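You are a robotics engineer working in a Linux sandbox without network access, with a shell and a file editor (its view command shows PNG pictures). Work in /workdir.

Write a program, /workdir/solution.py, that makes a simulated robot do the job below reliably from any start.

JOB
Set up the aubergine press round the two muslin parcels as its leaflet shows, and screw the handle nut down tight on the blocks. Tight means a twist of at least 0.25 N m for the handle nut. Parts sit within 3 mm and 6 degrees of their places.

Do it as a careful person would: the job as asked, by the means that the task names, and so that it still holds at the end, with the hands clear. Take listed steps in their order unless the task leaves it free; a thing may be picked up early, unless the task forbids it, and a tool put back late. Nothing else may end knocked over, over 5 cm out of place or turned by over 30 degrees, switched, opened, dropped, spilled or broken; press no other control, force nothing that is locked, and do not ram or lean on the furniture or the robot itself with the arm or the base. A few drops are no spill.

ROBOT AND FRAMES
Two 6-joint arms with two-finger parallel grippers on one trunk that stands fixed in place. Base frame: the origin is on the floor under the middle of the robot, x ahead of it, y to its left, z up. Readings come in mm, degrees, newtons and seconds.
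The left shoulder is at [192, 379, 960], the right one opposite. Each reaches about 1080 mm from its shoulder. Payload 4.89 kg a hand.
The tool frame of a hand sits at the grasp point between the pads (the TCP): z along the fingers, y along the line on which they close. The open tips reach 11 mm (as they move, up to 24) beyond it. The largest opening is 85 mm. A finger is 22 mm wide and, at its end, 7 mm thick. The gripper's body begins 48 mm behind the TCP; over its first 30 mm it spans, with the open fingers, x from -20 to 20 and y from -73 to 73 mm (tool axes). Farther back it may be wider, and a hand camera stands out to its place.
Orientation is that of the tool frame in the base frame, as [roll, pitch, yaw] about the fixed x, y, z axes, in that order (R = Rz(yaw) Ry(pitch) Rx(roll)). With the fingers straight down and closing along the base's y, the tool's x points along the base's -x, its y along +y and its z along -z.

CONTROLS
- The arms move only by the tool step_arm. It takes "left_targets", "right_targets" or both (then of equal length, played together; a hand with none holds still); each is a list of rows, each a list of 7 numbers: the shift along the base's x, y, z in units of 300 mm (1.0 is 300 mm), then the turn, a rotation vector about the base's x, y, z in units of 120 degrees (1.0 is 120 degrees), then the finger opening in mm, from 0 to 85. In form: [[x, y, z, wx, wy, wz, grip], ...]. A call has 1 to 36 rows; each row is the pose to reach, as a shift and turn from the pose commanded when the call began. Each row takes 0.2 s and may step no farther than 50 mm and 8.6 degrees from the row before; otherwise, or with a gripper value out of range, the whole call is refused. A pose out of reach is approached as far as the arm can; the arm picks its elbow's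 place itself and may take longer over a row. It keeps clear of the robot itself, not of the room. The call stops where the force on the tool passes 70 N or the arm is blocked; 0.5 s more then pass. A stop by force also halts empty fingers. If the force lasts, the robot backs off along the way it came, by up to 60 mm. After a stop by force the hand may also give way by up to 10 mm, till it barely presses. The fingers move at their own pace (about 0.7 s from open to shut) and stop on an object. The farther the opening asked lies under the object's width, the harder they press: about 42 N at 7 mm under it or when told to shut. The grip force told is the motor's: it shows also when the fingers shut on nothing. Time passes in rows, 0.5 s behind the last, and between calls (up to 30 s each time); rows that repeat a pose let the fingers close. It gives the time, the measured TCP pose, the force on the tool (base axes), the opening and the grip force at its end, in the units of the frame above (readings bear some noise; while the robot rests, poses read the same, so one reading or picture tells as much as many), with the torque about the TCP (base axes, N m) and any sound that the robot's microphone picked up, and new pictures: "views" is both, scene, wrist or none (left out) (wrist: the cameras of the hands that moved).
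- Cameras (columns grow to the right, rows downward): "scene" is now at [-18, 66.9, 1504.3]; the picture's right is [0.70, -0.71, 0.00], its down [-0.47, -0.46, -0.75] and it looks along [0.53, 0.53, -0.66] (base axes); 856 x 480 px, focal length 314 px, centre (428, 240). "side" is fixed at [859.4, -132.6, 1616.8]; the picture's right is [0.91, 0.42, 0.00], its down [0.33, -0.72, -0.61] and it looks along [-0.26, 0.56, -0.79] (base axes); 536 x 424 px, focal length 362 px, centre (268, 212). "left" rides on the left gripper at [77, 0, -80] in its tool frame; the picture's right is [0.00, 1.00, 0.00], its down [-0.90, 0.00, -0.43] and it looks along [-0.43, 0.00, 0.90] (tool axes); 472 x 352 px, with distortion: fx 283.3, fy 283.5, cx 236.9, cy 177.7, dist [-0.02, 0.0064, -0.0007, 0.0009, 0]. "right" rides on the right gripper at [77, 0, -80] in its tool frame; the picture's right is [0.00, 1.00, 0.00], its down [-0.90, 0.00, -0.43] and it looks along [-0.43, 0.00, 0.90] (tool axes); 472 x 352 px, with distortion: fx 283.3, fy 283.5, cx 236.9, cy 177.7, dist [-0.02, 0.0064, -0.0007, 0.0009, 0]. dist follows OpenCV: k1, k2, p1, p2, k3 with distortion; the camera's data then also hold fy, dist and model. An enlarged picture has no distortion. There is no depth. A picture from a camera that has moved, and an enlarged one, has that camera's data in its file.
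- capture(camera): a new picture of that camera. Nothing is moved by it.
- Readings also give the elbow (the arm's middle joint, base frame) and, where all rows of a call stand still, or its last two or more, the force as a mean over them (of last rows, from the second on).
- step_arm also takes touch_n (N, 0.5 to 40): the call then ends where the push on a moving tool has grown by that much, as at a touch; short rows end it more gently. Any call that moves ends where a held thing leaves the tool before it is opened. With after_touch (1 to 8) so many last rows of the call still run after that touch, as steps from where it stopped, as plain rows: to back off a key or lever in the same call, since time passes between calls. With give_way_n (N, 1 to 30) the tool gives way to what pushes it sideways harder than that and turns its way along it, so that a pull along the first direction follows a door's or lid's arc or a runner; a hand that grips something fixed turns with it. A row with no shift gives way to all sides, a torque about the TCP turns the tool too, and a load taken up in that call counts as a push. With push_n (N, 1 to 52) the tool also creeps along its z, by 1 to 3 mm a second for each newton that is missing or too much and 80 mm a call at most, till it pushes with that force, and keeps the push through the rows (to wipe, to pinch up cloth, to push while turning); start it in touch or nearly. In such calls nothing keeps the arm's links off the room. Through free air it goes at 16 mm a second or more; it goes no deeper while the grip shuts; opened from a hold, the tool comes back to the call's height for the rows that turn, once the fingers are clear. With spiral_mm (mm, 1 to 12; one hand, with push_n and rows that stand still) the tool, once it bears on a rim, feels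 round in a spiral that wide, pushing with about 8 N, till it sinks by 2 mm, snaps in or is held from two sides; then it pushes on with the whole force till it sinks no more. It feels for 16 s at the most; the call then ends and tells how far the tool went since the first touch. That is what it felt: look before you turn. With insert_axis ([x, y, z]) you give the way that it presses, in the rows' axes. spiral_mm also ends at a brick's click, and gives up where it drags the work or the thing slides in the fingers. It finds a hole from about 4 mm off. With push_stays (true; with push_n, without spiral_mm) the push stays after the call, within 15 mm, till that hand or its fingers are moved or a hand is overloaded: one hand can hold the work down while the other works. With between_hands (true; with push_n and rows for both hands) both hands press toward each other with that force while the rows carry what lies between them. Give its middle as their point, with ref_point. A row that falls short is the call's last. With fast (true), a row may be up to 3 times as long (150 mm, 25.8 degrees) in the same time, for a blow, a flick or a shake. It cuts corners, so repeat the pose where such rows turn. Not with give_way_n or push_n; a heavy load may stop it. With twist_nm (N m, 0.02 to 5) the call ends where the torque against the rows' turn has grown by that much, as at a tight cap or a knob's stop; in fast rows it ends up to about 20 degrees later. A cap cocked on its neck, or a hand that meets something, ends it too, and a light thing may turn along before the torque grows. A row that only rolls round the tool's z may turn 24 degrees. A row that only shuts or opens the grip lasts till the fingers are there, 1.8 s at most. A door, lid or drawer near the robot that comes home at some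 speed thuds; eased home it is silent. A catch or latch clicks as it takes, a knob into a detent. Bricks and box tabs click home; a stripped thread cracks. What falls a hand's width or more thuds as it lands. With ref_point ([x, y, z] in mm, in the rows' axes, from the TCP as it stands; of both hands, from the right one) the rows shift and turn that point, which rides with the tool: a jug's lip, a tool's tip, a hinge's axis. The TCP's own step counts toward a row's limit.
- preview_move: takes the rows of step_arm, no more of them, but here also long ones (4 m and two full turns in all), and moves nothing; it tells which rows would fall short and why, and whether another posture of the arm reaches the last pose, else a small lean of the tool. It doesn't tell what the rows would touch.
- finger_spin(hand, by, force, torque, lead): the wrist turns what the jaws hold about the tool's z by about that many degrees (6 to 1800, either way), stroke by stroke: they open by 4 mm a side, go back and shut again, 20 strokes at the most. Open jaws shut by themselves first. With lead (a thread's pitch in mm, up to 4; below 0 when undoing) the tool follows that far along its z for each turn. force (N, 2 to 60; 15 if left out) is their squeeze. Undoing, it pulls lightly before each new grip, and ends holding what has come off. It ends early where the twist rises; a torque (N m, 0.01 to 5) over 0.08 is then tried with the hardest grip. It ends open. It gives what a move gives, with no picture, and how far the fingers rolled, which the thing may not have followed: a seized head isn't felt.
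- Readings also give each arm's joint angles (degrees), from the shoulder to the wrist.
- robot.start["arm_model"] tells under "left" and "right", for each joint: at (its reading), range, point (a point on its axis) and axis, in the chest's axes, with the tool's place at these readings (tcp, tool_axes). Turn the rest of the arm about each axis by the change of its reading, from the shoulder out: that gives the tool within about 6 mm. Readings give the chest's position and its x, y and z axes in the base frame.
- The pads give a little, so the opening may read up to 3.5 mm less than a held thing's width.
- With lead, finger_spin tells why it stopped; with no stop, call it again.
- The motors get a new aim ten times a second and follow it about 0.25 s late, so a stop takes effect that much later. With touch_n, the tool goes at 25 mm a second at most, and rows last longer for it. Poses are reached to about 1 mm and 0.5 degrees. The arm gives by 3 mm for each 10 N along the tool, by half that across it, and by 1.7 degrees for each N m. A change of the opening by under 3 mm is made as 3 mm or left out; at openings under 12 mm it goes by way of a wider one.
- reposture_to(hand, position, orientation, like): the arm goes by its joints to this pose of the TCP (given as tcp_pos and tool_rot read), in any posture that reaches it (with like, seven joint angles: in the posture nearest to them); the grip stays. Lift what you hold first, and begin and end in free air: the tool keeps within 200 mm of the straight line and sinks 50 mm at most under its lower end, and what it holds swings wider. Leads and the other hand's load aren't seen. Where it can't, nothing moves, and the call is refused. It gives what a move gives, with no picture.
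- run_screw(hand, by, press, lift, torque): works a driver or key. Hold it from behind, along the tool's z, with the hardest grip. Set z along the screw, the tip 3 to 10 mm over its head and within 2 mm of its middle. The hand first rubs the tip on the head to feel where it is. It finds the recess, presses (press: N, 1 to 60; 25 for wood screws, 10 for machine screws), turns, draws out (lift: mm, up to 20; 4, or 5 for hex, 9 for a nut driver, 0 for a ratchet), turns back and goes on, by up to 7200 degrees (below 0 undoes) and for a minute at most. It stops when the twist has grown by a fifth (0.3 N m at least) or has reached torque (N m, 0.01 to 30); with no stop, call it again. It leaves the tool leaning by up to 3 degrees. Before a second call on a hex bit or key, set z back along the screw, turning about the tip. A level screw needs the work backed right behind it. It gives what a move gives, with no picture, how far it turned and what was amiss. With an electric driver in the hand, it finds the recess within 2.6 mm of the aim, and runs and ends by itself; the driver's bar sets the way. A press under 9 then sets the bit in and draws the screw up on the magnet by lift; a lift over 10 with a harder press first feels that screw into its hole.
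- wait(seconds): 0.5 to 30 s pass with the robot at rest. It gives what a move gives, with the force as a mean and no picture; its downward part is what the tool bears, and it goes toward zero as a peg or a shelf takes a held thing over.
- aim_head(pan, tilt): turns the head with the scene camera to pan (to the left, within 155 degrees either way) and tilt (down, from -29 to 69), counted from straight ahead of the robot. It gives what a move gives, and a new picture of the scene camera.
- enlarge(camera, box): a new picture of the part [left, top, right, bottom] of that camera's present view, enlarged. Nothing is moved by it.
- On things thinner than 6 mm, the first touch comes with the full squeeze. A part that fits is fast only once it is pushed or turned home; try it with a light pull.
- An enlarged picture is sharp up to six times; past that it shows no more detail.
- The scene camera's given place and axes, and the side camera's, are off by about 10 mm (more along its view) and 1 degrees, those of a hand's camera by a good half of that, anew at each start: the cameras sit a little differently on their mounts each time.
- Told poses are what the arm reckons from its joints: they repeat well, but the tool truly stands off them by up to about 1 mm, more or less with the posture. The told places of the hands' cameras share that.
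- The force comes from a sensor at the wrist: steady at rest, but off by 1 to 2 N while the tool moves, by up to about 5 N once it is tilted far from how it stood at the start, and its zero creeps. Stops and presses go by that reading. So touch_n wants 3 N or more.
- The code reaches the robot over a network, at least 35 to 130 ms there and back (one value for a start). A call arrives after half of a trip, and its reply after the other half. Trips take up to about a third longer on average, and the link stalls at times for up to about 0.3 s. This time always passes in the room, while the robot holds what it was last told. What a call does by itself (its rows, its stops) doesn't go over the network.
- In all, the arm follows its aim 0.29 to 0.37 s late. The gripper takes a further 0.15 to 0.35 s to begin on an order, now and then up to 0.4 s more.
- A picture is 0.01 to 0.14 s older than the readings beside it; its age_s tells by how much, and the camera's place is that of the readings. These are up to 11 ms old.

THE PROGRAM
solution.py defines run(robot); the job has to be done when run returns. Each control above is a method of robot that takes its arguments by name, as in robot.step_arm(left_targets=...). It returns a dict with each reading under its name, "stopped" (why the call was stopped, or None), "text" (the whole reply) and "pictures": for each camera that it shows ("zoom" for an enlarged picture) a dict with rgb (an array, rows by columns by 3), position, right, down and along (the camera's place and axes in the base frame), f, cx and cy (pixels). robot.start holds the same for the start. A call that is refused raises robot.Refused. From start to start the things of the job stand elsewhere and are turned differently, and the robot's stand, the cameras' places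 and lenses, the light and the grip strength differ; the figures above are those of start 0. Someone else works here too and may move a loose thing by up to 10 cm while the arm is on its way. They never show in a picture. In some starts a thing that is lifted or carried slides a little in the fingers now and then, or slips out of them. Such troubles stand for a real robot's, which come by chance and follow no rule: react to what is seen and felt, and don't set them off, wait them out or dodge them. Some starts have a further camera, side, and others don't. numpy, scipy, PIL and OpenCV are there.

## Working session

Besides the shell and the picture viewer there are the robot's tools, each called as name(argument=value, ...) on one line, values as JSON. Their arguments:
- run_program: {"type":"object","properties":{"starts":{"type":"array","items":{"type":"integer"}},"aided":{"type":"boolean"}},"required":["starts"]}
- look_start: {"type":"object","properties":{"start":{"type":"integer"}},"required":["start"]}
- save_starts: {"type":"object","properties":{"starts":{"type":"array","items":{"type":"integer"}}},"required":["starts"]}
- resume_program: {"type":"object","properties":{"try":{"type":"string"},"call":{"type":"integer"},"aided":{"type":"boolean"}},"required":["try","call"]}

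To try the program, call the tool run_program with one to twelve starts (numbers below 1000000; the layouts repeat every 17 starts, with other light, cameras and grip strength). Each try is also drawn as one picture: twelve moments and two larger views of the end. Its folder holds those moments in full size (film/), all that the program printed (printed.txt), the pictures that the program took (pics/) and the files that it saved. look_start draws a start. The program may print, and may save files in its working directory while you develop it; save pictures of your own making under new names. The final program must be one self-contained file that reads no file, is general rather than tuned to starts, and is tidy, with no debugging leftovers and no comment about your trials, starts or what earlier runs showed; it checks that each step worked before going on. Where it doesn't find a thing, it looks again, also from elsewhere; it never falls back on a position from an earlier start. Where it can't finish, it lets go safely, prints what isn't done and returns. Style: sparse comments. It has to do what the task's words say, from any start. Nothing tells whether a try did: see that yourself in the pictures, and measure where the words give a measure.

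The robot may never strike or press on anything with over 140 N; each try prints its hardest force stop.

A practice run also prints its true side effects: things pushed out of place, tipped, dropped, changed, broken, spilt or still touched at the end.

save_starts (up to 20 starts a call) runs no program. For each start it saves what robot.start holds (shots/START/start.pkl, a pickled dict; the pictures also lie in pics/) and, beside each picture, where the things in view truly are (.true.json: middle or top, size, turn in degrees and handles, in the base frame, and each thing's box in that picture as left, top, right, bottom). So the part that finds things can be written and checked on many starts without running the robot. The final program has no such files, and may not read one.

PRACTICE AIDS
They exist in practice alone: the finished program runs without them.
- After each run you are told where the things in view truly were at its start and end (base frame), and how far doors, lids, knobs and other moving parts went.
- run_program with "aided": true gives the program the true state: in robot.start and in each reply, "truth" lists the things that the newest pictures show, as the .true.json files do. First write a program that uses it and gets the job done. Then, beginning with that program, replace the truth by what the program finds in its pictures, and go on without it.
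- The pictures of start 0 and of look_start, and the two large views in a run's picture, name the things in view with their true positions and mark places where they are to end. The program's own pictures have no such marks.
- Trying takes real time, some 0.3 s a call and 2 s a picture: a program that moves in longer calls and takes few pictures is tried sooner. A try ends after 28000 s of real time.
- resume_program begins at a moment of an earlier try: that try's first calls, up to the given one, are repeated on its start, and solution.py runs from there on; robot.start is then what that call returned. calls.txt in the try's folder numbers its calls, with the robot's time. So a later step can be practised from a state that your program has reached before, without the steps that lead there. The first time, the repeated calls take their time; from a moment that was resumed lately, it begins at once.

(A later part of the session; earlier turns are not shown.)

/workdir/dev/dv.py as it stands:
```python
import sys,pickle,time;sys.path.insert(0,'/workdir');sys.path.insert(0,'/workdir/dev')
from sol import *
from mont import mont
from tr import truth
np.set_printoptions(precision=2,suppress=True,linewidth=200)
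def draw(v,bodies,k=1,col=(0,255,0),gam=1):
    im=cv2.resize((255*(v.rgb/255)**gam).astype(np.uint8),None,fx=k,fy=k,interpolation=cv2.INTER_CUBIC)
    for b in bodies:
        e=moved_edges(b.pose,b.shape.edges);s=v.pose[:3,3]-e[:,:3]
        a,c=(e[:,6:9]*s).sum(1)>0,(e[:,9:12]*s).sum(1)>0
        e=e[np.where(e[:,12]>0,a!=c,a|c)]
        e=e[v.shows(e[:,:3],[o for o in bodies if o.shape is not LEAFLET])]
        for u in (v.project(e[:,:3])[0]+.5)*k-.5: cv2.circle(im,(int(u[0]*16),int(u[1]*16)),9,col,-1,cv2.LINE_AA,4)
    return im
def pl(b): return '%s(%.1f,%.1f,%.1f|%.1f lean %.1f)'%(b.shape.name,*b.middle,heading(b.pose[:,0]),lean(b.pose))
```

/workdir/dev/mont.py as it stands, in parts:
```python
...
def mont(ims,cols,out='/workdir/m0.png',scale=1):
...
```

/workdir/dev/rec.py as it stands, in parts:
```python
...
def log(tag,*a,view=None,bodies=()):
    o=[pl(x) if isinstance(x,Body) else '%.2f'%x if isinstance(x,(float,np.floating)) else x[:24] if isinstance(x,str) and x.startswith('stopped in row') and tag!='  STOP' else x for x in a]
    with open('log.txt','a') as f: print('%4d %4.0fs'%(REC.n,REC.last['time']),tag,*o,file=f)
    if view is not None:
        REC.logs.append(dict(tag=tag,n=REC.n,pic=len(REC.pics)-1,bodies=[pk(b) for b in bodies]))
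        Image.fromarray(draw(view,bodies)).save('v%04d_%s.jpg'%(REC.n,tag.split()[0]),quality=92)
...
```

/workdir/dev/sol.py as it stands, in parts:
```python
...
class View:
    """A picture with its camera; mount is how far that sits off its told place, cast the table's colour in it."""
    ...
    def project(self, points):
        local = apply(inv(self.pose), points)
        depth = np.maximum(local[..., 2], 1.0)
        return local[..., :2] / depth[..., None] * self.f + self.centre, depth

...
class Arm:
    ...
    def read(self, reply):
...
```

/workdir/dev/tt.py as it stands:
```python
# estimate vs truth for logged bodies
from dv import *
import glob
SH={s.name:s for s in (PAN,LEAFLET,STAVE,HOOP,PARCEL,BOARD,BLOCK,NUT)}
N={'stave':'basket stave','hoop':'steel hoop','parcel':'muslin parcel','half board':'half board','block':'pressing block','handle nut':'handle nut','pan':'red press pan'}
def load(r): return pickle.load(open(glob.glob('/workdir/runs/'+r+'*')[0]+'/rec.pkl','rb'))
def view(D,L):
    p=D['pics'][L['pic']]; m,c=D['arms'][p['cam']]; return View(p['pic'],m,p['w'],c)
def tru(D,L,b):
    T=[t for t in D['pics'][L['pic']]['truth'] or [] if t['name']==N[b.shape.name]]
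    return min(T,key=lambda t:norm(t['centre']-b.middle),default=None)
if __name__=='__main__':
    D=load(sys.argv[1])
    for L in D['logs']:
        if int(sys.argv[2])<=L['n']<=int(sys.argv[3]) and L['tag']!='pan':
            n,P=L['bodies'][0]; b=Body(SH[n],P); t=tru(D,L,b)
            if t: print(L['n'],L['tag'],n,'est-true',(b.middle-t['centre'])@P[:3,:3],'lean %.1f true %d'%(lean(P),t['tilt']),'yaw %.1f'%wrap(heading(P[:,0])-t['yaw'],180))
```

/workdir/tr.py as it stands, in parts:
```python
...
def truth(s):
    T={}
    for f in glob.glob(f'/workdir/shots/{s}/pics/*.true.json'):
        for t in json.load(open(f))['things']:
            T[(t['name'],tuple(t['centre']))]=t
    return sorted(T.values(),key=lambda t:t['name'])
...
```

```bash
cd /workdir; sed -n 330,620p src/f_job.py
```

```text
        body = arm.held
        arm.grip(arm.width + RELEASE - 1.5 * (body.shape is PARCEL))
        arm.load = None
        arm.rise(60)
        return body

    def set_down(self, arm, goal, anyhow=False):
        """Stands the held part on the table or a tray; anyhow lets it go at whatever height it touches."""
        arm.travel(raised(goal @ inv(arm.load.pose), 45), self.obstacles())
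        self.check_hold(arm, arm.look(apply(arm.held.pose, arm.load.shape.corners)))
        arm.lower(raised(goal @ inv(arm.load.pose), -8), 40, slow=20, touch=5)
        log("set_down", untwist(inv(goal) @ arm.held.pose), arm.force, arm.stopped)
        height = arm.held.pose[2, 3] - goal[2, 3]
        if not arm.gripping or height > 7 and not anyhow:
            raise Trouble("the part didn't come down on the table")
        body = self.let_go(arm)
        body.pose = shift(*(body.pose - goal)[:2, 3]) @ goal
        if abs(height) < 3:
            self.loose.append(body)
        else:
            self.doubts.append(body.middle)

    def look_at_press(self, arm, clear=True):
        """Checks the pan and, while it hangs clear of its seat, the held part."""
        view = arm.look(np.vstack([apply(self.pan.pose, prism(arc(95), 0, 30)), apply(arm.held.pose, arm.load.shape.corners)]))
        if clear or not arm.gripping:
            self.check_hold(arm, view, self.things())
        self.check_press(view, held=[arm.held])
        return view

    def put(self, arm, k, goal):
        """Seats the held part as step k asks and lets go of it."""
        shape, entry, place = STEPS[k].shape, KIT[STEPS[k].shape].entry, inv(self.pan.pose) @ goal
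        outward = self.pan.pose[:3, :2] @ apply(place, shape.middle)[:2]
        outward *= entry.outward / max(norm(outward), 1)

        def target():
            return self.pan.pose @ place @ inv(arm.load.pose)

        hovers = [shift(*outward * share) @ raised(target(), entry.hover) for share in (1, 0.7, 0.4, 0.2)]
        arm.travel(next((pose for pose in hovers if arm.posture(pose, 14.0)), hovers[-1]), self.obstacles())
        for attempt in range(3):
            self.look_at_press(arm)
            if arm.clearance(target(), self.obstacles(), arm.width + 3) < -2:
                raise Trouble(f"the {shape.name} lies badly in the fingers")
            arm.lower(raised(target(), 0 if entry.drop else -2.5), entry.straight, 18 if shape in (STAVE, NUT) else 8)
            log("set", untwist(inv(target()) @ arm.pose), arm.force, arm.torque, arm.stopped)
            if attempt and shape in (STAVE, NUT) and arm.gripping and (arm.pose - target())[2, 3] > entry.sag:
                arm.feel_in()
                log("spiral", untwist(inv(target()) @ arm.pose), arm.force, arm.stopped)
            if entry.drop and arm.stopped:
                arm.rise(0.8)
            view, body = self.look_at_press(arm, False), arm.held
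            height = misfit(body, [self.pan.pose @ place])[0][2]
            down = height < entry.sag + 1.8 * attempt * (shape is BLOCK)
            if down and not entry.drop:
                body.pose = raised(body.pose, -height)
                if shape is not STAVE:
                    fit(body, [view], on_level(body, 0.5, 0.5), self.things(), (2, 1.5, 1, 0.8))
                arm.load.pose = inv(arm.pose) @ body.pose
            offset, angle = misfit(body, [self.pan.pose @ place])
            log("seat", offset, angle, "height", height, support(body, [view], self.things()), view=view, bodies=[body])
            if down and (shape is STAVE or norm(offset[:2]) < 1.5 + 0.4 * attempt and angle < 3.5):
                self.built[k] = Body(shape, raised(self.let_go(arm).pose, -entry.drop))
                return
            arm.rise(6 if down else 12)
        raise Trouble(f"the {shape.name} doesn't go into its place", self.pan.middle)

    def inspect(self, arm, k):
        """Checks the part just set, and the others of its kind."""
        view, right = arm.look(apply(self.pan.pose, prism(arc(90), 0, 110))), True
        self.check_press(view)
        for j, body in self.built.items():
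            if body.shape is STEPS[k].shape:
                goals, others = self.places(j), self.things(body)
                tries = [Body(body.shape, pose) for pose in (body.pose, min(goals, key=lambda goal: norm(goal - body.pose)))]
                for seen in tries:
                    fit(seen, [view], on_level(seen, yaw=2, height=0.3, tilt=0.5), others)
                sure, seen = max(((support(seen, [view], others), seen) for seen in tries), key=lambda option: option[0])
                log("placed" if j == k else "  other", j, *misfit(seen, goals), sure, *["WRONG"][:int(disorder(seen, goals) > 1)], view=view if j == k else None, bodies=[seen])
                if j == k or sure > 0.7:
                    body.pose = seen.pose
                    right = right and sure > 0.5 and disorder(seen, goals) < 1
        if not right:
            raise Trouble(f"a {STEPS[k].shape.name} seems to sit wrong", self.pan.middle)

    def bend_over(self, pan):
        """How far the better arm's elbow is still bent with its hand over the spindle."""
        postures = [arm.posture(pan @ at(0, 0, NUT_START + 28, yaw) @ HUB_GRASP.pose, 1.0)
                    for arm in self.ready for yaw in (0, 180)]
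        return max((posture.bend for posture in postures if posture), default=0)

    def fetch_press(self):
        """Lifts the press by its spindle and sets it down nearer to the robot."""
        aside = apply(inv(self.frame), self.pan.middle)[0]
        moves = [shift(*self.frame[:3, :3] @ (-aside * way / 200, -way, 0)) for way in range(20, 200, 5)]
        move = next((move for move in moves if self.bend_over(move @ self.pan.pose) > 37), moves[-1])
        plan = best_plan(self.ready, self.pan, [move @ self.pan.pose], self.loose + self.fixtures, self.shunned)
        if plan is None:
            raise Trouble("the press is out of reach")
        arm, whole = plan.arm, prism(arc(95), 0, 100)
        self.employ(arm)
        arm.travel(raised(self.pan.pose @ plan.grasp.pose, 50), self.obstacles(), opening=40)
        self.check_press(arm.look(apply(self.pan.pose, whole)))
        grip = self.pan.pose @ plan.grasp.pose
        arm.lower(grip, 40)
        arm.grip(3)
        log("fetch", move[:2, 3], arm.width, arm.force, arm.stopped)
        if not arm.gripping or abs(arm.width - plan.grasp.width) > 3:
            arm.grip(40)
            raise Lost(self.pan)
        arm.move(raised(grip, 14), length=4)
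        log("lift", arm.width, arm.force, arm.stopped)
        arm.move(move @ raised(grip, 14), length=5, touch_n=15)
        arm.lower(raised(arm.pose, -20), 20, slow=20, touch=8)
        log("fetched", untwist(inv(move @ grip) @ arm.pose), arm.force, arm.stopped)
        self.move_press(shift(*(arm.pose - grip)[:2, 3]) @ self.pan.pose)
        arm.grip(40)
        arm.rise(50)
        self.check_press(arm.look(apply(self.pan.pose, whole)))

    def grip_nut(self, arm, nut):
        """Takes the hub between the bar's arms, with the wrist wound back."""
        grasp = HUB_GRASP

        def target():
            return at(*self.pan.pose[:2, 3], nut.pose[2, 3], heading(nut.pose[:, 0])) @ grasp.pose

        for _ in range(2):
            posture = arm.posture(raised(target(), 28), 8.0)
            if posture is None or abs(posture.roll + 75) > 92:
                nut.pose = nut.pose @ turn(z=180)
        above, now = raised(target(), 28), arm.posture(arm.pose, 5.0)
        if now and posture and norm((arm.pose - above)[:3, 3]) < 8 and lean(arm.pose) < 2:
            arm.roll(arm.posture(above, 8.0).roll - now.roll)
        else:
            arm.travel(above, self.obstacles(), grasp.width + 13)
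        view, others = arm.look(apply(self.pan.pose, prism(arc(90), 0, 150))), self.things(nut)
        self.check_press(view)
        tries = [Body(NUT, nut.pose @ turn(z=yaw)) for yaw in range(-90, 90, 10)]
        for seen in tries:
            fit(seen, [view], on_level(seen, 1, 5, 1), others, (3, 1.5, 1))
        seen = max(tries, key=lambda body: support(body, [view], others))
        log("nut", untwist(inv(nut.pose) @ seen.pose), seen.pose[2, 3] - TABLE, support(seen, [view], others), view=view, bodies=[seen])
        if support(seen, [view], others) < 0.4:
            raise Trouble("the nut isn't seen on the spindle")
        nut.pose = seen.pose
        arm.lower(target(), 24, slow=0)
        if arm.pose[2, 3] > target()[2, 3] + 3:
            raise Trouble("the fingers don't get down to the nut's hub")
        arm.grip(grasp.width - 9)
        if not arm.gripping or abs(arm.width - grasp.width) > 3:
            raise Trouble("the fingers have no hold on the nut")

    def pull_tight(self, arm, zero):
        """Turns on in small steps, reading the twist at rest; gives the greatest."""
        twists = [0.0]
        for _ in range(10):
            arm.play([arm.pose @ turn(z=angle) for angle in (1.5, 3, 3, 3)], twist_nm=0.5)
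            twists.append(arm.torque[2] - zero)
            if twists[-1] >= TWIST_AIM or arm.stopped:
                break
        log("tight", np.array(twists), arm.width, arm.stopped)
        return max(twists)

    def screw_down(self):
        nut = self.built[len(STEPS) - 1]
        poses = [at(*nut.pose[:3, 3], yaw) @ HUB_GRASP.pose for yaw in (0, 120, 240)]
        arm = min(self.ready, key=lambda a: min(strain(a, pose, 28) for pose in poses) + self.shunned[a, NUT])
        self.shunned[arm, NUT] += 1
        self.employ(arm)
        twists = []
        for _ in range(30):
            self.grip_nut(arm, nut)
            zero, hold = arm.torque[2], inv(arm.pose) @ nut.pose
            if not arm.roll(min(180, 130 - arm.posture(arm.pose, 5.0).roll), 15, push_n=4, twist_nm=0.15):
                twists.append(self.pull_tight(arm, zero))
            nut.pose = arm.pose @ hold
            log("turn", nut.pose[2, 3] - TABLE, arm.force, arm.torque, zero, arm.stopped)
            arm.grip(arm.width + 13)
            arm.rise(28)
            if twists and twists[-1] >= TWIST_AIM or sum(twist >= TWIST_ENOUGH for twist in twists) > 1:
                if nut.pose[2, 3] - TABLE > NUT_SEAT + 4:
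                    raise Trouble("the nut binds above the blocks")
                self.tight = True
                return
        raise Trouble("the nut doesn't come tight")

    def free_hand(self, arm):
        """After a trouble: stands what the hand still holds where it is safe, and lifts the hand."""
        arm.read(self.robot.wait(seconds=0.5))
        if arm.load is None:
            arm.grip(max(arm.opening, arm.width + 10))
        elif not arm.gripping:
            self.doubts.append(arm.held.middle)
            arm.load = None
        if arm.pose[2, 3] < TABLE + 230:
            arm.rise(40)
        if arm.load is not None:
            shape, start = arm.load.shape, self.plan.start
            goals = [start] if Body(shape, start).heights[0] < TRAY + 1 else []
            goals += [at(*spot, TABLE, yaw) @ shift(*-shape.middle[:2]) for spot in self.free_spots(shape)
                      for yaw in range(0, 360, 45)]
            goals = [goal for goal in goals if strain(arm, goal @ inv(arm.load.pose), 60) < 5
                     and arm.clearance(goal @ inv(arm.load.pose), self.obstacles(), arm.width + RELEASE) > 0
                     and all(Body(shape, goal).gap(body) > 1 for body in self.obstacles())]
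            if not goals:
                raise Trouble(f"there is no place for the {shape.name}")
            self.shunned[arm, "set down"] += 1
            self.set_down(arm, goals[5 * (self.shunned[arm, "set down"] - 1) % len(goals)], self.shunned[arm, "set down"] % 2 == 0)

    def advance(self):
        """Does the next thing that is still to do."""
        todo = [k for k in range(len(STEPS)) if k not in self.built]
        if self.frame is None or not self.ready:
            self.find_press(first=int(self.frame is not None))
            for arm in self.arms:
                self.calibrate(arm)
            if not self.ready:
                raise Trouble("no hand camera gets a good look at the pan")
        elif not self.surveyed:
            self.survey()
            self.surveyed = True
            for shape in KIT:
                self.seek(shape)
        elif self.doubts:
            self.look_round(self.doubts.pop())
        elif len(todo) > 2 and self.bend_over(self.pan.pose) < 27:
            self.fetch_press()
        elif todo:
            self.plan, direct = self.choose(todo[0])
            arm = self.plan.arm
            log("plan", todo[0], self.plan.body, arm.name, lean(self.plan.grasp.pose), self.plan.grasp.width, self.plan.opening, self.plan.cost, "direct" if direct else "RELAY %s" % self.plan.goal[:2, 3])
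            self.shunned[arm, id(self.plan.grasp)] += 1
            self.take(self.plan)
            if direct:
                self.put(arm, todo[0], self.plan.goal)
                self.inspect(arm, todo[0])
                self.shunned.clear()
            else:
                self.set_down(arm, self.plan.goal)
        else:
            self.screw_down()

    def work(self):
        """Works until the press is tight or one step has failed too often."""
        failures, trouble = Counter(), None
        for _ in range(120):
            if self.tight or failures[len(self.built)] > 8:
                break
            try:
                for arm in self.arms if trouble else ():
                    self.free_hand(arm)
                trouble = None
                checkpoint(self)
                self.advance()
            except (Trouble, self.robot.Refused) as error:
                trouble = error
                failures[len(self.built)] += 1
                log("TROUBLE", str(error)[:200])
                if getattr(error, "spot", None) is not None:
                    self.doubts.append(error.spot)
        return trouble

    def finish(self):
        """Lets go of anything still held, on whatever lies under it, and draws the arms back."""
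        for arm in self.arms:
            for action in (self.free_hand, self.put_down_here, self.park):
                try:
                    action(arm)
                except (Trouble, self.robot.Refused) as error:
                    print("While clearing the hands:", error)

    def put_down_here(self, arm):
        if arm.load is not None:
            arm.lower(raised(arm.pose, TABLE - 2 - arm.held.heights[0]), 400, touch=5)
            self.let_go(arm)


def run(robot):
    job = Job(robot)
    trouble = job.work()
    job.finish()
    if job.tight:
        print("The press is set up and its nut is tight.")
    else:
        todo = Counter(step.shape.name for k, step in enumerate(STEPS) if k not in job.built)
        print("Not done:", *(f"{count} x {name} to set," for name, count in todo.items()), "the nut to tighten.")
        print("The last trouble:", trouble)
```

```bash
cd /workdir/dev; cat trim.py; timeout 550 python trim.py | tail -50; ls ../runs | tail -30
```

```text
from tt import *
import copy
R=[]
rim=circle(86.3,26.8); isrim=abs(norm(PAN.edges[:,:2],axis=1)-86.3)<.5
inner=copy.copy(PAN); inner.edges=PAN.edges[~isrim]; outer=copy.copy(PAN); outer.edges=rim
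for r in ['019_start2','019_start10','019_start12','019_start13','019_start14','018_start4','016_start3','017_start5','017_start7']:
    D=load(r)
    for L in D['logs']:
        if L['tag']!='pan' or len(L['bodies'])>6: continue
        bs=[Body(SH[n],P) for n,P in L['bodies']]; v=view(D,L)
        p=Body(inner,bs[0].pose); fit(p,[v],on_level(p,2,1),bs[1:],(1.5,1,.8))
        if support(p,[v],bs[1:])<.7: continue
        b=Body(outer,p.pose); o,J,c=find_edges(v,b,bs[1:],2.5)
        e=moved_edges(b.pose,rim); keep,_=facing(e,v.pose[:3,3]); keep[keep]=v.shows(e[keep,:3],[b,*bs[1:]])
        pts=rim[keep,:3]; rad=pts*[1,1,0]/86.3; eye=apply(inv(b.pose),v.pose[:3,3]); s=eye-pts
        ang=np.degrees(np.arctan2((s*rad).sum(1),s[:,2])); sg=np.sign((J[:,:3]*rad).sum(1))
        R+=list(zip(ang,o*sg,c,(J[:,:3]*rad).sum(1)*sg,J[:,2]*sg))
R=np.array(R); R=R[R[:,2]>2]
for a in range(-60,40,10):
    m=(R[:,0]>a)&(R[:,0]<a+10)
    if m.sum()>20: print(a,m.sum(),np.percentile(R[m,1],[10,25,50,75,90]))
for m in (R[:,0]<-5,R[:,0]>5,R[:,0]>-99): print(least_squares(lambda x:R[m,3]*x[0]+R[m,4]*x[1]-R[m,1],[0,0],loss='cauchy',f_scale=.3).x)
-60 476 [-1.7  -0.04  0.18  0.43  0.64]
-50 1933 [-0.67 -0.18  0.1   0.3   0.5 ]
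-40 2768 [-0.34 -0.11  0.05  0.19  0.37]
-30 2144 [-0.35 -0.13  0.02  0.13  0.27]
-20 2785 [-0.83 -0.27 -0.02  0.1   0.25]
-10 2702 [-0.78 -0.48 -0.03  0.12  0.25]
0 2801 [-0.75 -0.67 -0.44  0.25  0.53]
10 1070 [-0.6  -0.47 -0.31  0.67  0.95]
[-0.08  0.24]
[-0.65 -1.06]
[-0.16  0.37]
008_start19
008_start20
008_start21
008_start22
008_start25
008_start26
008_start27
009_start11
010_start11
011_start11
012_start11
013_start11
014_start1
014_start9
015_start1
015_start9
016_start3
016_start4
017_start15
017_start4
017_start5
017_start7
018_start15
018_start4
019_start10
019_start12
019_start13
019_start14
019_start2
019_start8
```

```bash
cd /workdir/dev; cat ts.py; cat sl.py; cat mv.py; cat mont.py; cat sg.py; cat sim.py | head -80
```

```text
from tt import *
def wsup(body,v,others=()):
    o,J,c=find_edges(v,body,others,2.0)
    w=(J[:,:3]@body.pose[2,:3])**2
    return (w*np.clip(c/4,0,1)*(abs(o)<0.7)).sum()/(w.sum()+1), w.sum()
rows={}
for r in sys.argv[1:]:
    D=load(r)
    for L in D['logs']:
        if L['tag']!='hold': continue
        n,P=L['bodies'][0]; b=Body(SH[n],P); t=tru(D,L,b); v=view(D,L)
        s0=b.middle[2]-t['centre'][2] if t else 0
        if t and (t['tilt']>3 or norm((b.middle-t['centre'])[:2])>3): continue
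        S=np.arange(-16,26,1.); sc=np.array([wsup(Body(b.shape,raised(P,-s)),v)[0] for s in S])
        near=abs(S-s0)<=2.6
        rows.setdefault(n,[]).append((sc[near].max(),sc[abs(S-s0)>4.5].max(),S[near][sc[near].argmax()]-s0,S[abs(S-s0)>4.5][sc[abs(S-s0)>4.5].argmax()]-s0,s0,wsup(b,v)[1],r,L['n']))
for n,R in rows.items():
    A=np.array([x[:6] for x in R]); print(n,len(R),'true',np.percentile(A[:,0],[0,10,50]),'false',np.percentile(A[:,1],[50,90,100]),'margin',np.percentile(A[:,0]-A[:,1],[0,5,20,50]),'err',np.percentile(A[:,2],[5,50,95]),'w',np.median(A[:,5]).round())
    print('   ',[(x[6][4:],x[7],np.round(x[:5],1).tolist()) for x in sorted(R,key=lambda x:x[0]-x[1])[:3]+[x for x in R if x[4]>3.5][:4]])
# slip events: where the tool was, and what became of the part
from tt import *
for r in sys.argv[1:]:
    D=load(r); txt=open(glob.glob('/workdir/runs/'+r+'*')[0]+'/log.txt').read().split('\n')
    for i,(n,k,kw,o) in enumerate(D['calls']):
        if 'left the tool' in (o.get('stopped') or ''):
            h='left' if 'left_targets' in kw else 'right'
            plan=[l for l in txt if ' plan ' in l and int(l.split()[0])<n][-1]; g=[l for l in txt if ' grip ' in l and int(l.split()[0])<n][-1]
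            name=plan.split(' plan ')[1].split('(')[0].split(' ',1)[1]
            G=[c for c in D['calls'] if c[0]==int(g.split()[0])][0][3]; p=np.array(o[h+'_tcp_pos'])
            before=[t for P in D['pics'] if P['truth'] and P['n']<n for t in P['truth'] if t['name']==N[name]]
            after={(tuple(t['centre']),t['yaw'],t['tilt']) for P in D['pics'] if P['truth'] and n<P['n']<n+16 for t in P['truth'] if t['name']==N[name] and all(norm(np.subtract(t['centre'],b['centre']))>1.5 for b in before)}
            pan=[t for P in D['pics'] if P['truth'] and P['n']<n for t in P['truth'] if 'pan' in t['name']][-1]['centre']
            print(r,n,name,'row',o['stopped'].split()[3],'of',len(kw[h+'_targets']),'t+%.1f'%(o['time']-G['time']),'moved',(p-G[h+'_tcp_pos']).round(),'to pan %.0f'%norm(p[:2]-pan[:2]),'->',after, [l for l in o['text'].split('\n') if 'thud' in l])
import sys,glob;sys.path.insert(0,'/workdir/dev')
from mont import *
d=glob.glob('/workdir/runs/'+sys.argv[1]+'*')[0]; a,b=int(sys.argv[2]),int(sys.argv[3]); pat=sys.argv[4] if len(sys.argv)>4 else ''
F=[f for f in sorted(glob.glob(d+'/v*.jpg')) if a<=int(f.split('/v')[-1][:4])<=b and any(p in f.split('/')[-1] for p in pat.split(','))]
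ims=[]
for f in F:
    im=np.array(Image.open(f)); cv2.putText(im,f.split('/')[-1][1:-4],(4,16),0,.55,(255,255,0),2); ims.append(im)
mont(ims,min(len(ims),3 if len(ims)<=9 else 4))
import numpy as np, cv2
from PIL import Image
def mont(ims,cols,out='/workdir/m0.png',scale=1):
    ims=[np.asarray(i) for i in ims]
    ims=[np.dstack([i]*3) if i.ndim==2 else i for i in ims]
    h=max(i.shape[0] for i in ims);w=max(i.shape[1] for i in ims)
    rows=-(-len(ims)//cols);W=np.zeros((rows*h,cols*w,3),np.uint8)
    for k,i in enumerate(ims): W[k//cols*h:k//cols*h+i.shape[0],k%cols*w:k%cols*w+i.shape[1]]=i[...,:3]
    if scale!=1: W=cv2.resize(W,None,fx=scale,fy=scale,interpolation=cv2.INTER_AREA if scale<1 else cv2.INTER_CUBIC)
    Image.fromarray(W).save(out)
from dv import *
P=at(750,0,TABLE); pan=Body(PAN,P)
B=[Body(s.shape,P@s.places[0]) for s in STEPS]
def clear(k,g,rel,obs=None):
    h=Body(gripper(round(g.width+rel-1)),B[k].pose@g.pose)
    return [round(min(h.gap(b,8) for b in grp),1) for grp in ([pan],[b for b in (obs or B[:k])])]
def best(k,gs,rel,obs=None): return max((clear(k,g,rel,obs) for g in gs),key=min)
if __name__=='__main__':
    print('board')
    for z in (13,15,17):
        o=[]
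        for x in range(10,22,2):
            for t in (0,4,8,12,16,20):
                c=best(12,pinches((x,24.6,z+11*np.sin(np.radians(t))),0,t,12),4); o.append((min(c),x,t,c))
        print(z,sorted(o)[::-1][:4])
    print('parcel')
    for z in (18,22,26,30,37):
        print(z,[(x,t,[clear(1,g,4) for g in pinches((x,25,z),0,t,34.5)]) for x,t in((19,12),(18,20),(16,30))])
    print('stave')
    for z in (69,72,76):
        print(z,[(t,[clear(9,g,5.5) for g in pinches((-18*np.tan(np.radians(t)),0,z+11*np.sin(np.radians(t))),0,t,12)][0]) for t in (0,10,20,30,38)])
    print('block')
    for z in (6,9,12,14):
        print(z,[best(14,pinches((x,0,z),0,0,72),5.5) for x in (-10,-7,-4)],[best(k,pinches((0,21,z),90,12,20),4) for k in (13,14)])
# kinematic dry run of the planning on the layouts
import sys;sys.path.insert(0,'/workdir/dev')
import sol
from lay import *
sol.log=lambda *a,**k:None
NUTPOS={}
def dry(k,dpan=(0,0)):
    R,pan,L,B,c=layout(k); J=Job(R); t=time.time()
    J.find_press(); J.pan=pan; J.loose=B
    pan.pose=shift(*dpan)@pan.pose
    for x in truth(k):
        if 'stave' in x['name'] and x['tilt']>5: B.append(Body(STAVE,at(*x['centre'][:2],TABLE,x['yaw'])@KIT[STAVE].rests[1]))
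    B.append(Body(NUT,J.frame@at(365,-105,5,30)))
    def spots(shape):
        reach=norm((shape.corners-shape.middle)[:,:2],axis=1).max()+12; S=[]
        grid=ground(J.pan.middle,240,20,TABLE+10).reshape(-1,3); room=np.min([b.distance(grid) for b in J.obstacles()],axis=0)
        for s in sorted(grid[room>reach+15,:2],key=lambda p:norm(p-J.pan.middle[:2])+.3*norm(p)):
            l=apply(inv(J.frame),np.r_[s,0])
            if l[1]>-160+reach and (abs(l[0])<115-reach or l[1]>165+reach) and all(norm(s-q)>45 for q in S): S.append(s)
        return S[:10]
    J.free_spots=spots; J.seek=lambda s:None
    for a in J.arms:
        n=sum(any((p@CAMERA)[2,2]<-.72 for p in a.viewpoints(pan.pose[:3,3]+25*UP,d,[pan,*J.fixtures],aim)) for d,*aim in ((250, 0, 0), (330, 10, 22), (330, 10, -22), (250, 0, 0), (380, -14, 0), (300, 14, 0)))
        a.calibrated=n>=5
    o=['+'.join(a.name[0] for a in J.ready)]
    for a in J.arms:
        a.travel=lambda t,o,opening=None,a=a: (a.route(t,o),setattr(a,'pose',t)); a.look=lambda: None
        J.park(a); o.append('%.0f,%.0f'%tuple(apply(inv(J.frame),a.pose[:3,3])[:2]))
    o.append(''.join(str(len(J.views_of(apply(J.frame,(x,y,0))))) for x,y in ((-265, 25), (265, 25), (0, -40), (-330, 200), (330, 200), (-450, -40), (450, -40))))
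    o.append('b%.0f'%J.bend_over(pan.pose))
    for j,(sh,_) in enumerate(STEPS):
      for tr in range(3):
        try: p,direct=J.choose(j)
        except Trouble as e:
            o.append('[%s]'%sh.name); J.built[j]=Body(sh,J.goals(j)[0]); c=[b for b in J.loose if b.shape is sh]; c and J.loose.remove(c[0]); break
        J.loose.remove(p.body); a=p.arm; a.pose=raised(p.start@p.grasp.pose,50); a.load=Body(sh,inv(p.grasp.pose)); a.opening=p.grasp.width-8
        e=KIT[sh].entry; out=apply(p.goal,sh.middle)-pan.middle; out[2]=0; out*=e.outward/max(norm(out),1)
        t0=time.time()
        try: H=[shift(*out*k_)@raised(p.goal@p.grasp.pose,e.hover) for k_ in (1,.7,.4,.2)]; W=a.route(next((h for h in H if a.posture(h,14.)),H[-1]) if direct else raised(p.goal@p.grasp.pose,35),J.obstacles()); w='' if time.time()-t0<.7 else '(%d,%.0fs,z%.0f)'%(len(W),time.time()-t0,max(x[2,3] for x in W))
        except Trouble: w='!NOWAY'
        a.load=None
        o.append('%s%s%s%.0f%s/%.0f%s'%('' if direct else '>',sh.name[:2],a.name[0].upper(),lean(p.grasp.pose),'' if p.grasp.width==KIT[sh].grasps[0].width else 'w',p.cost,w))
        if direct: J.built[j]=Body(sh,raised(p.goal,-e.drop)); break
        J.loose.append(Body(sh,p.goal))
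    print(k,*o,'%.0fs'%(time.time()-t),flush=True)
if __name__=='__main__':
    for k in map(int,sys.argv[1:]): dry(k)
```

```bash
cd /workdir/dev; timeout 550 python sl.py 014_start1 014_start9 015_start1 015_start9 016_start3 016_start4 017_start15 017_start4 017_start5 017_start7 018_start15 018_start4 019_start10 019_start12 019_start13 019_start14 019_start2 019_start8 2>&1 | cut -c1-260; grep -h TROUBLE ../runs/01[89]*/log.txt | cut -c1-110 | awk '{$1="";$2="";print}' | sort | uniq -c | sort -rn
```

```text
015_start9 379 half board row 2 of 2 t+14.9 moved [-173.   76.  104.] to pan 35 -> {((726.0, -75.0, 831.0), 108.0, 0)} []
017_start15 166 stave row 4 of 4 t+1.3 moved [-0. -0. 50.] to pan 55 -> set() []
018_start15 301 half board row 20 of 20 t+6.5 moved [ 10. 166. 122.] to pan 43 -> {((825.0, -71.0, 831.0), 164.0, 0)} []
018_start15 346 half board row 9 of 16 t+4.3 moved [ 14. 174. 158.] to pan 150 -> {((823.0, -246.0, 758.0), -66.0, 0)} ['heard: thud']
019_start12 93 stave row 4 of 4 t+1.3 moved [-0.  0. 50.] to pan 157 -> {((774.0, 95.0, 758.0), -74.0, 97), ((772.0, 96.0, 754.0), -78.0, 90)} []
019_start12 251 stave row 4 of 4 t+1.4 moved [ 0.  0. 50.] to pan 390 -> {((946.0, 348.0, 757.0), -11.0, 103), ((945.0, 345.0, 767.0), -6.0, 107)} []
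019_start2 221 half board row 6 of 14 t+3.4 moved [ 16.  80. 157.] to pan 243 -> {((800.0, -362.0, 758.0), -45.0, 0)} ['heard: thud']
019_start2 254 half board row 19 of 20 t+6.1 moved [ 94. 282. 122.] to pan 25 -> {((800.0, -50.0, 831.0), 97.0, 0)} []
019_start8 65 parcel row 6 of 10 t+3.4 moved [-49. 220.  45.] to pan 152 -> {((911.0, -349.0, 766.0), -88.0, 79)} []
      9   TROUBLE the stave isn't where it was
      9   TROUBLE the right arm has no room at its goal
      8   TROUBLE no parcel can be brought to its place
      4   TROUBLE the pan isn't where it was
      2   TROUBLE the stave slipped out
      2   TROUBLE the right arm didn't arrive (stopped in row 6 (right hand): the held thing left the tool; t
      1   TROUBLE the stave doesn't go into its place
      1   TROUBLE the right arm didn't arrive (stopped in row 9 (right hand): the held thing left the tool; t
      1   TROUBLE the right arm didn't arrive (stopped in row 20 (right hand): the held thing left the tool;
      1   TROUBLE the right arm didn't arrive (stopped in row 19 (right hand): the held thing left the tool;
      1   TROUBLE the part didn't come down on the table
      1   TROUBLE the parcel isn't where it was
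```

View /workdir/start0/pics/000_side.png

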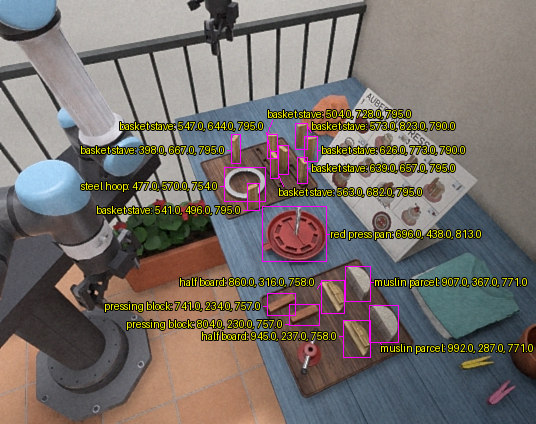

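```bash
cd /workdir/dev; ls z*.py 2>/dev/null; cat > z1.py <<'E'
from tt import *
D=load('019_start8'); ims=[]
P=[p for p in D['pics'] if p['wide'] and p['n']>65][:3]
def crop(D,p,c,h=45):
    m,k=D['arms'][p['cam']]; v=View(p['pic'],m,p['w'],k); u=v.project(np.array(c,float))[0].astype(int)
    im=cv2.copyMakeBorder(v.rgb.astype(np.uint8),99,99,99,99,0); return cv2.resize(im[u[1]+99-h:u[1]+99+h,u[0]+99-h:u[0]+99+h],(360,360),interpolation=cv2.INTER_CUBIC)
ims+=[crop(D,p,(911,-349,766)) for p in P]
L=[L for L in D['logs'] if L['tag']=='look' and L['bodies'][0][0]=='parcel'][0]
ims.append(cv2.resize(view(D,L).rgb.astype(np.uint8),(360,268)))
D=load('019_start12'); P=[p for p in D['pics'] if p['wide'] and p['n']>251][:3]
ims+=[crop(D,p,(946,348,757),60) for p in P]
L=[L for L in D['logs'] if L['tag']=='hold' and L['bodies'][0][0]=='parcel'][0]
ims.append(cv2.resize(view(D,L).rgb.astype(np.uint8),(360,268)))
mont(ims,4)
print([ (t['name'],t['size'],t['foot_top_z']) for t in truth(0) if 'tray' in t['name']], {t['name'] for t in truth(0)})
E
python z1.py
```

```text
[] {'basket stave', 'half board', 'muslin parcel', 'steel hoop', 'red press pan', 'pressing block'}
```

View /workdir/m0.png

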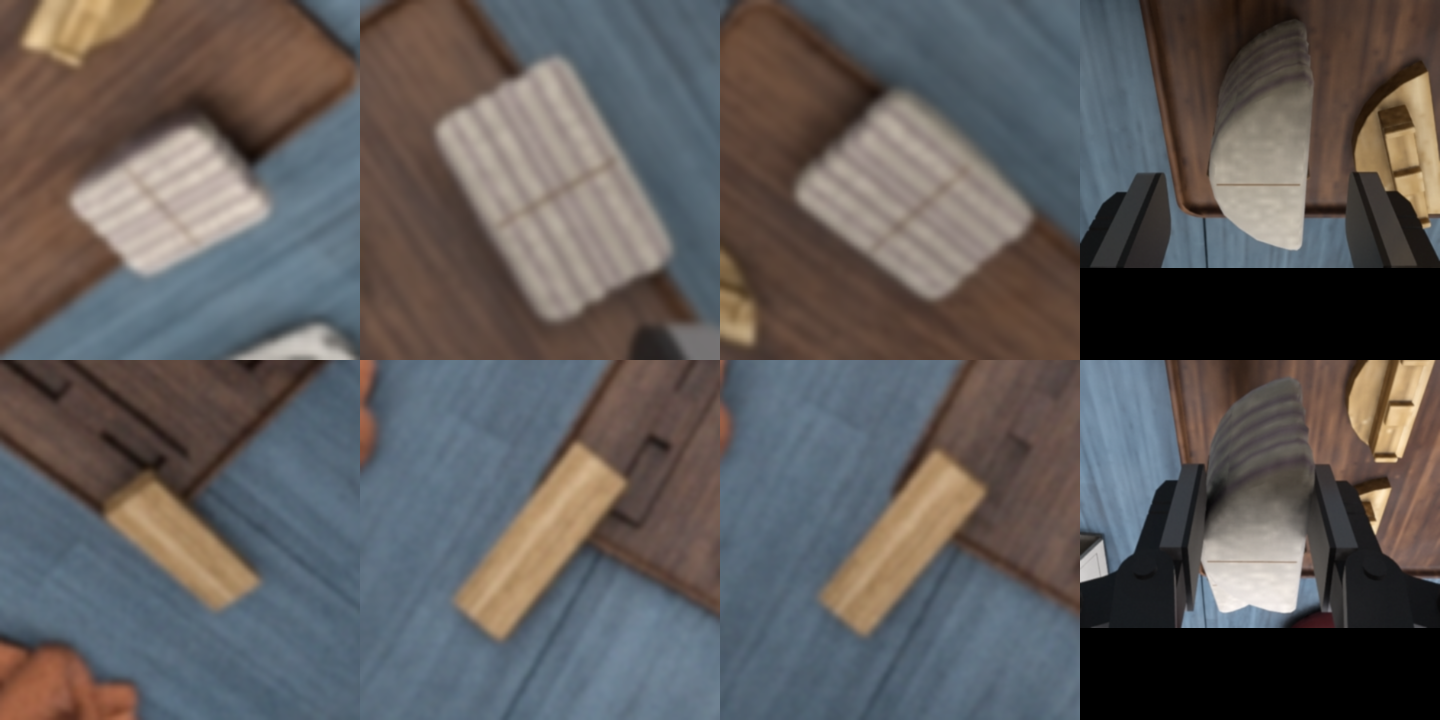

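```bash
cd /workdir; for r in 019_start10 019_start13; do grep -B3 -A8 "TROUBLE the pan" runs/$r/log.txt | cut -c1-150 | grep -v "in press" | head -16; done; grep -h " pan \[" runs/019_*/log.txt | awk '{print $NF}' | sort -n | head -30 | tr '\n' ' '; cd dev; python - <<'E'
import glob,subprocess
from mont import *
ims=[]
for r in ('019_start10','019_start13'):
    L=open(f'/workdir/runs/{r}/log.txt').read().split('\n')
    for l in L:
        if 'TROUBLE the pan' in l: ims.append(np.array(Image.open(f'/workdir/runs/{r}/v%04d_pan.jpg'%int(l.split()[0]))))
mont(ims,2)
E
```

```text
 150  312s hold [-0.02  0.3  -0.   -0.01  0.01 -0.03] 0.79 12.00
 152  320s hold [-0.02  0.01 -0.   -0.03  0.01 -0.05] 0.84 12.00
 152  320s pan [ 0.13 -0.57  0.71] 0.37
 152  320s TROUBLE the pan isn't where it was
 158  331s hold [-0.01  0.   -0.   -0.01  0.   -0.05] 0.72 12.00
 159  336s set_down [-0.3  -0.18  0.13 -0.06 -0.07 -0.31] [0.  0.2 1.2] stopped in row 19 (right
 161  339s === ck 7
 167  349s find_pan pan(830.6,-106.3,812.5|87.3 lean 0.0) 0.77
 173  362s pan [-0.15 -0.21  0.06] 0.71
 151  322s hold [ 0.04 -0.39  0.    0.04 -0.02 -0.02] 0.84 11.90
 153  327s hold [ 0.03  0.08 -0.01  0.07 -0.02 -0.04] 0.86 11.90
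 153  327s pan [-0.24  0.1  -0.24] 0.41
 153  327s TROUBLE the pan isn't where it was
 159  337s hold [ 0.06 -0.05 -0.    0.04 -0.03 -0.03] 0.80 11.90
 160  341s set_down [0.12 0.51 0.12 0.16 0.03 0.21] [-0.2  0.   1.7] stopped in row 19 (right
 162  345s === ck 7
 168  355s find_pan pan(832.4,-110.6,812.5|82.9 lean 0.0) 0.82
 174  366s pan [ 0.15  0.14 -0.03] 0.67
--
 328  653s placed 15 [-1.47  1.86  0.03] 0.17 0.82
 328  653s === ck 16
 331  660s pan [0.02 0.09 0.19] 0.28
 331  660s TROUBLE the pan isn't where it was
 336  667s === ck 16
 342  679s find_pan pan(831.8,-110.7,812.5|82.9 lean 0.0) 0.84
0.28 0.37 0.41 0.43 0.48 0.64 0.65 0.65 0.66 0.67 0.67 0.67 0.68 0.69 0.69 0.71 0.71 0.71 0.72 0.72 0.72 0.73 0.73 0.73 0.74 0.74 0.74 0.75 0.75 0.75 
```

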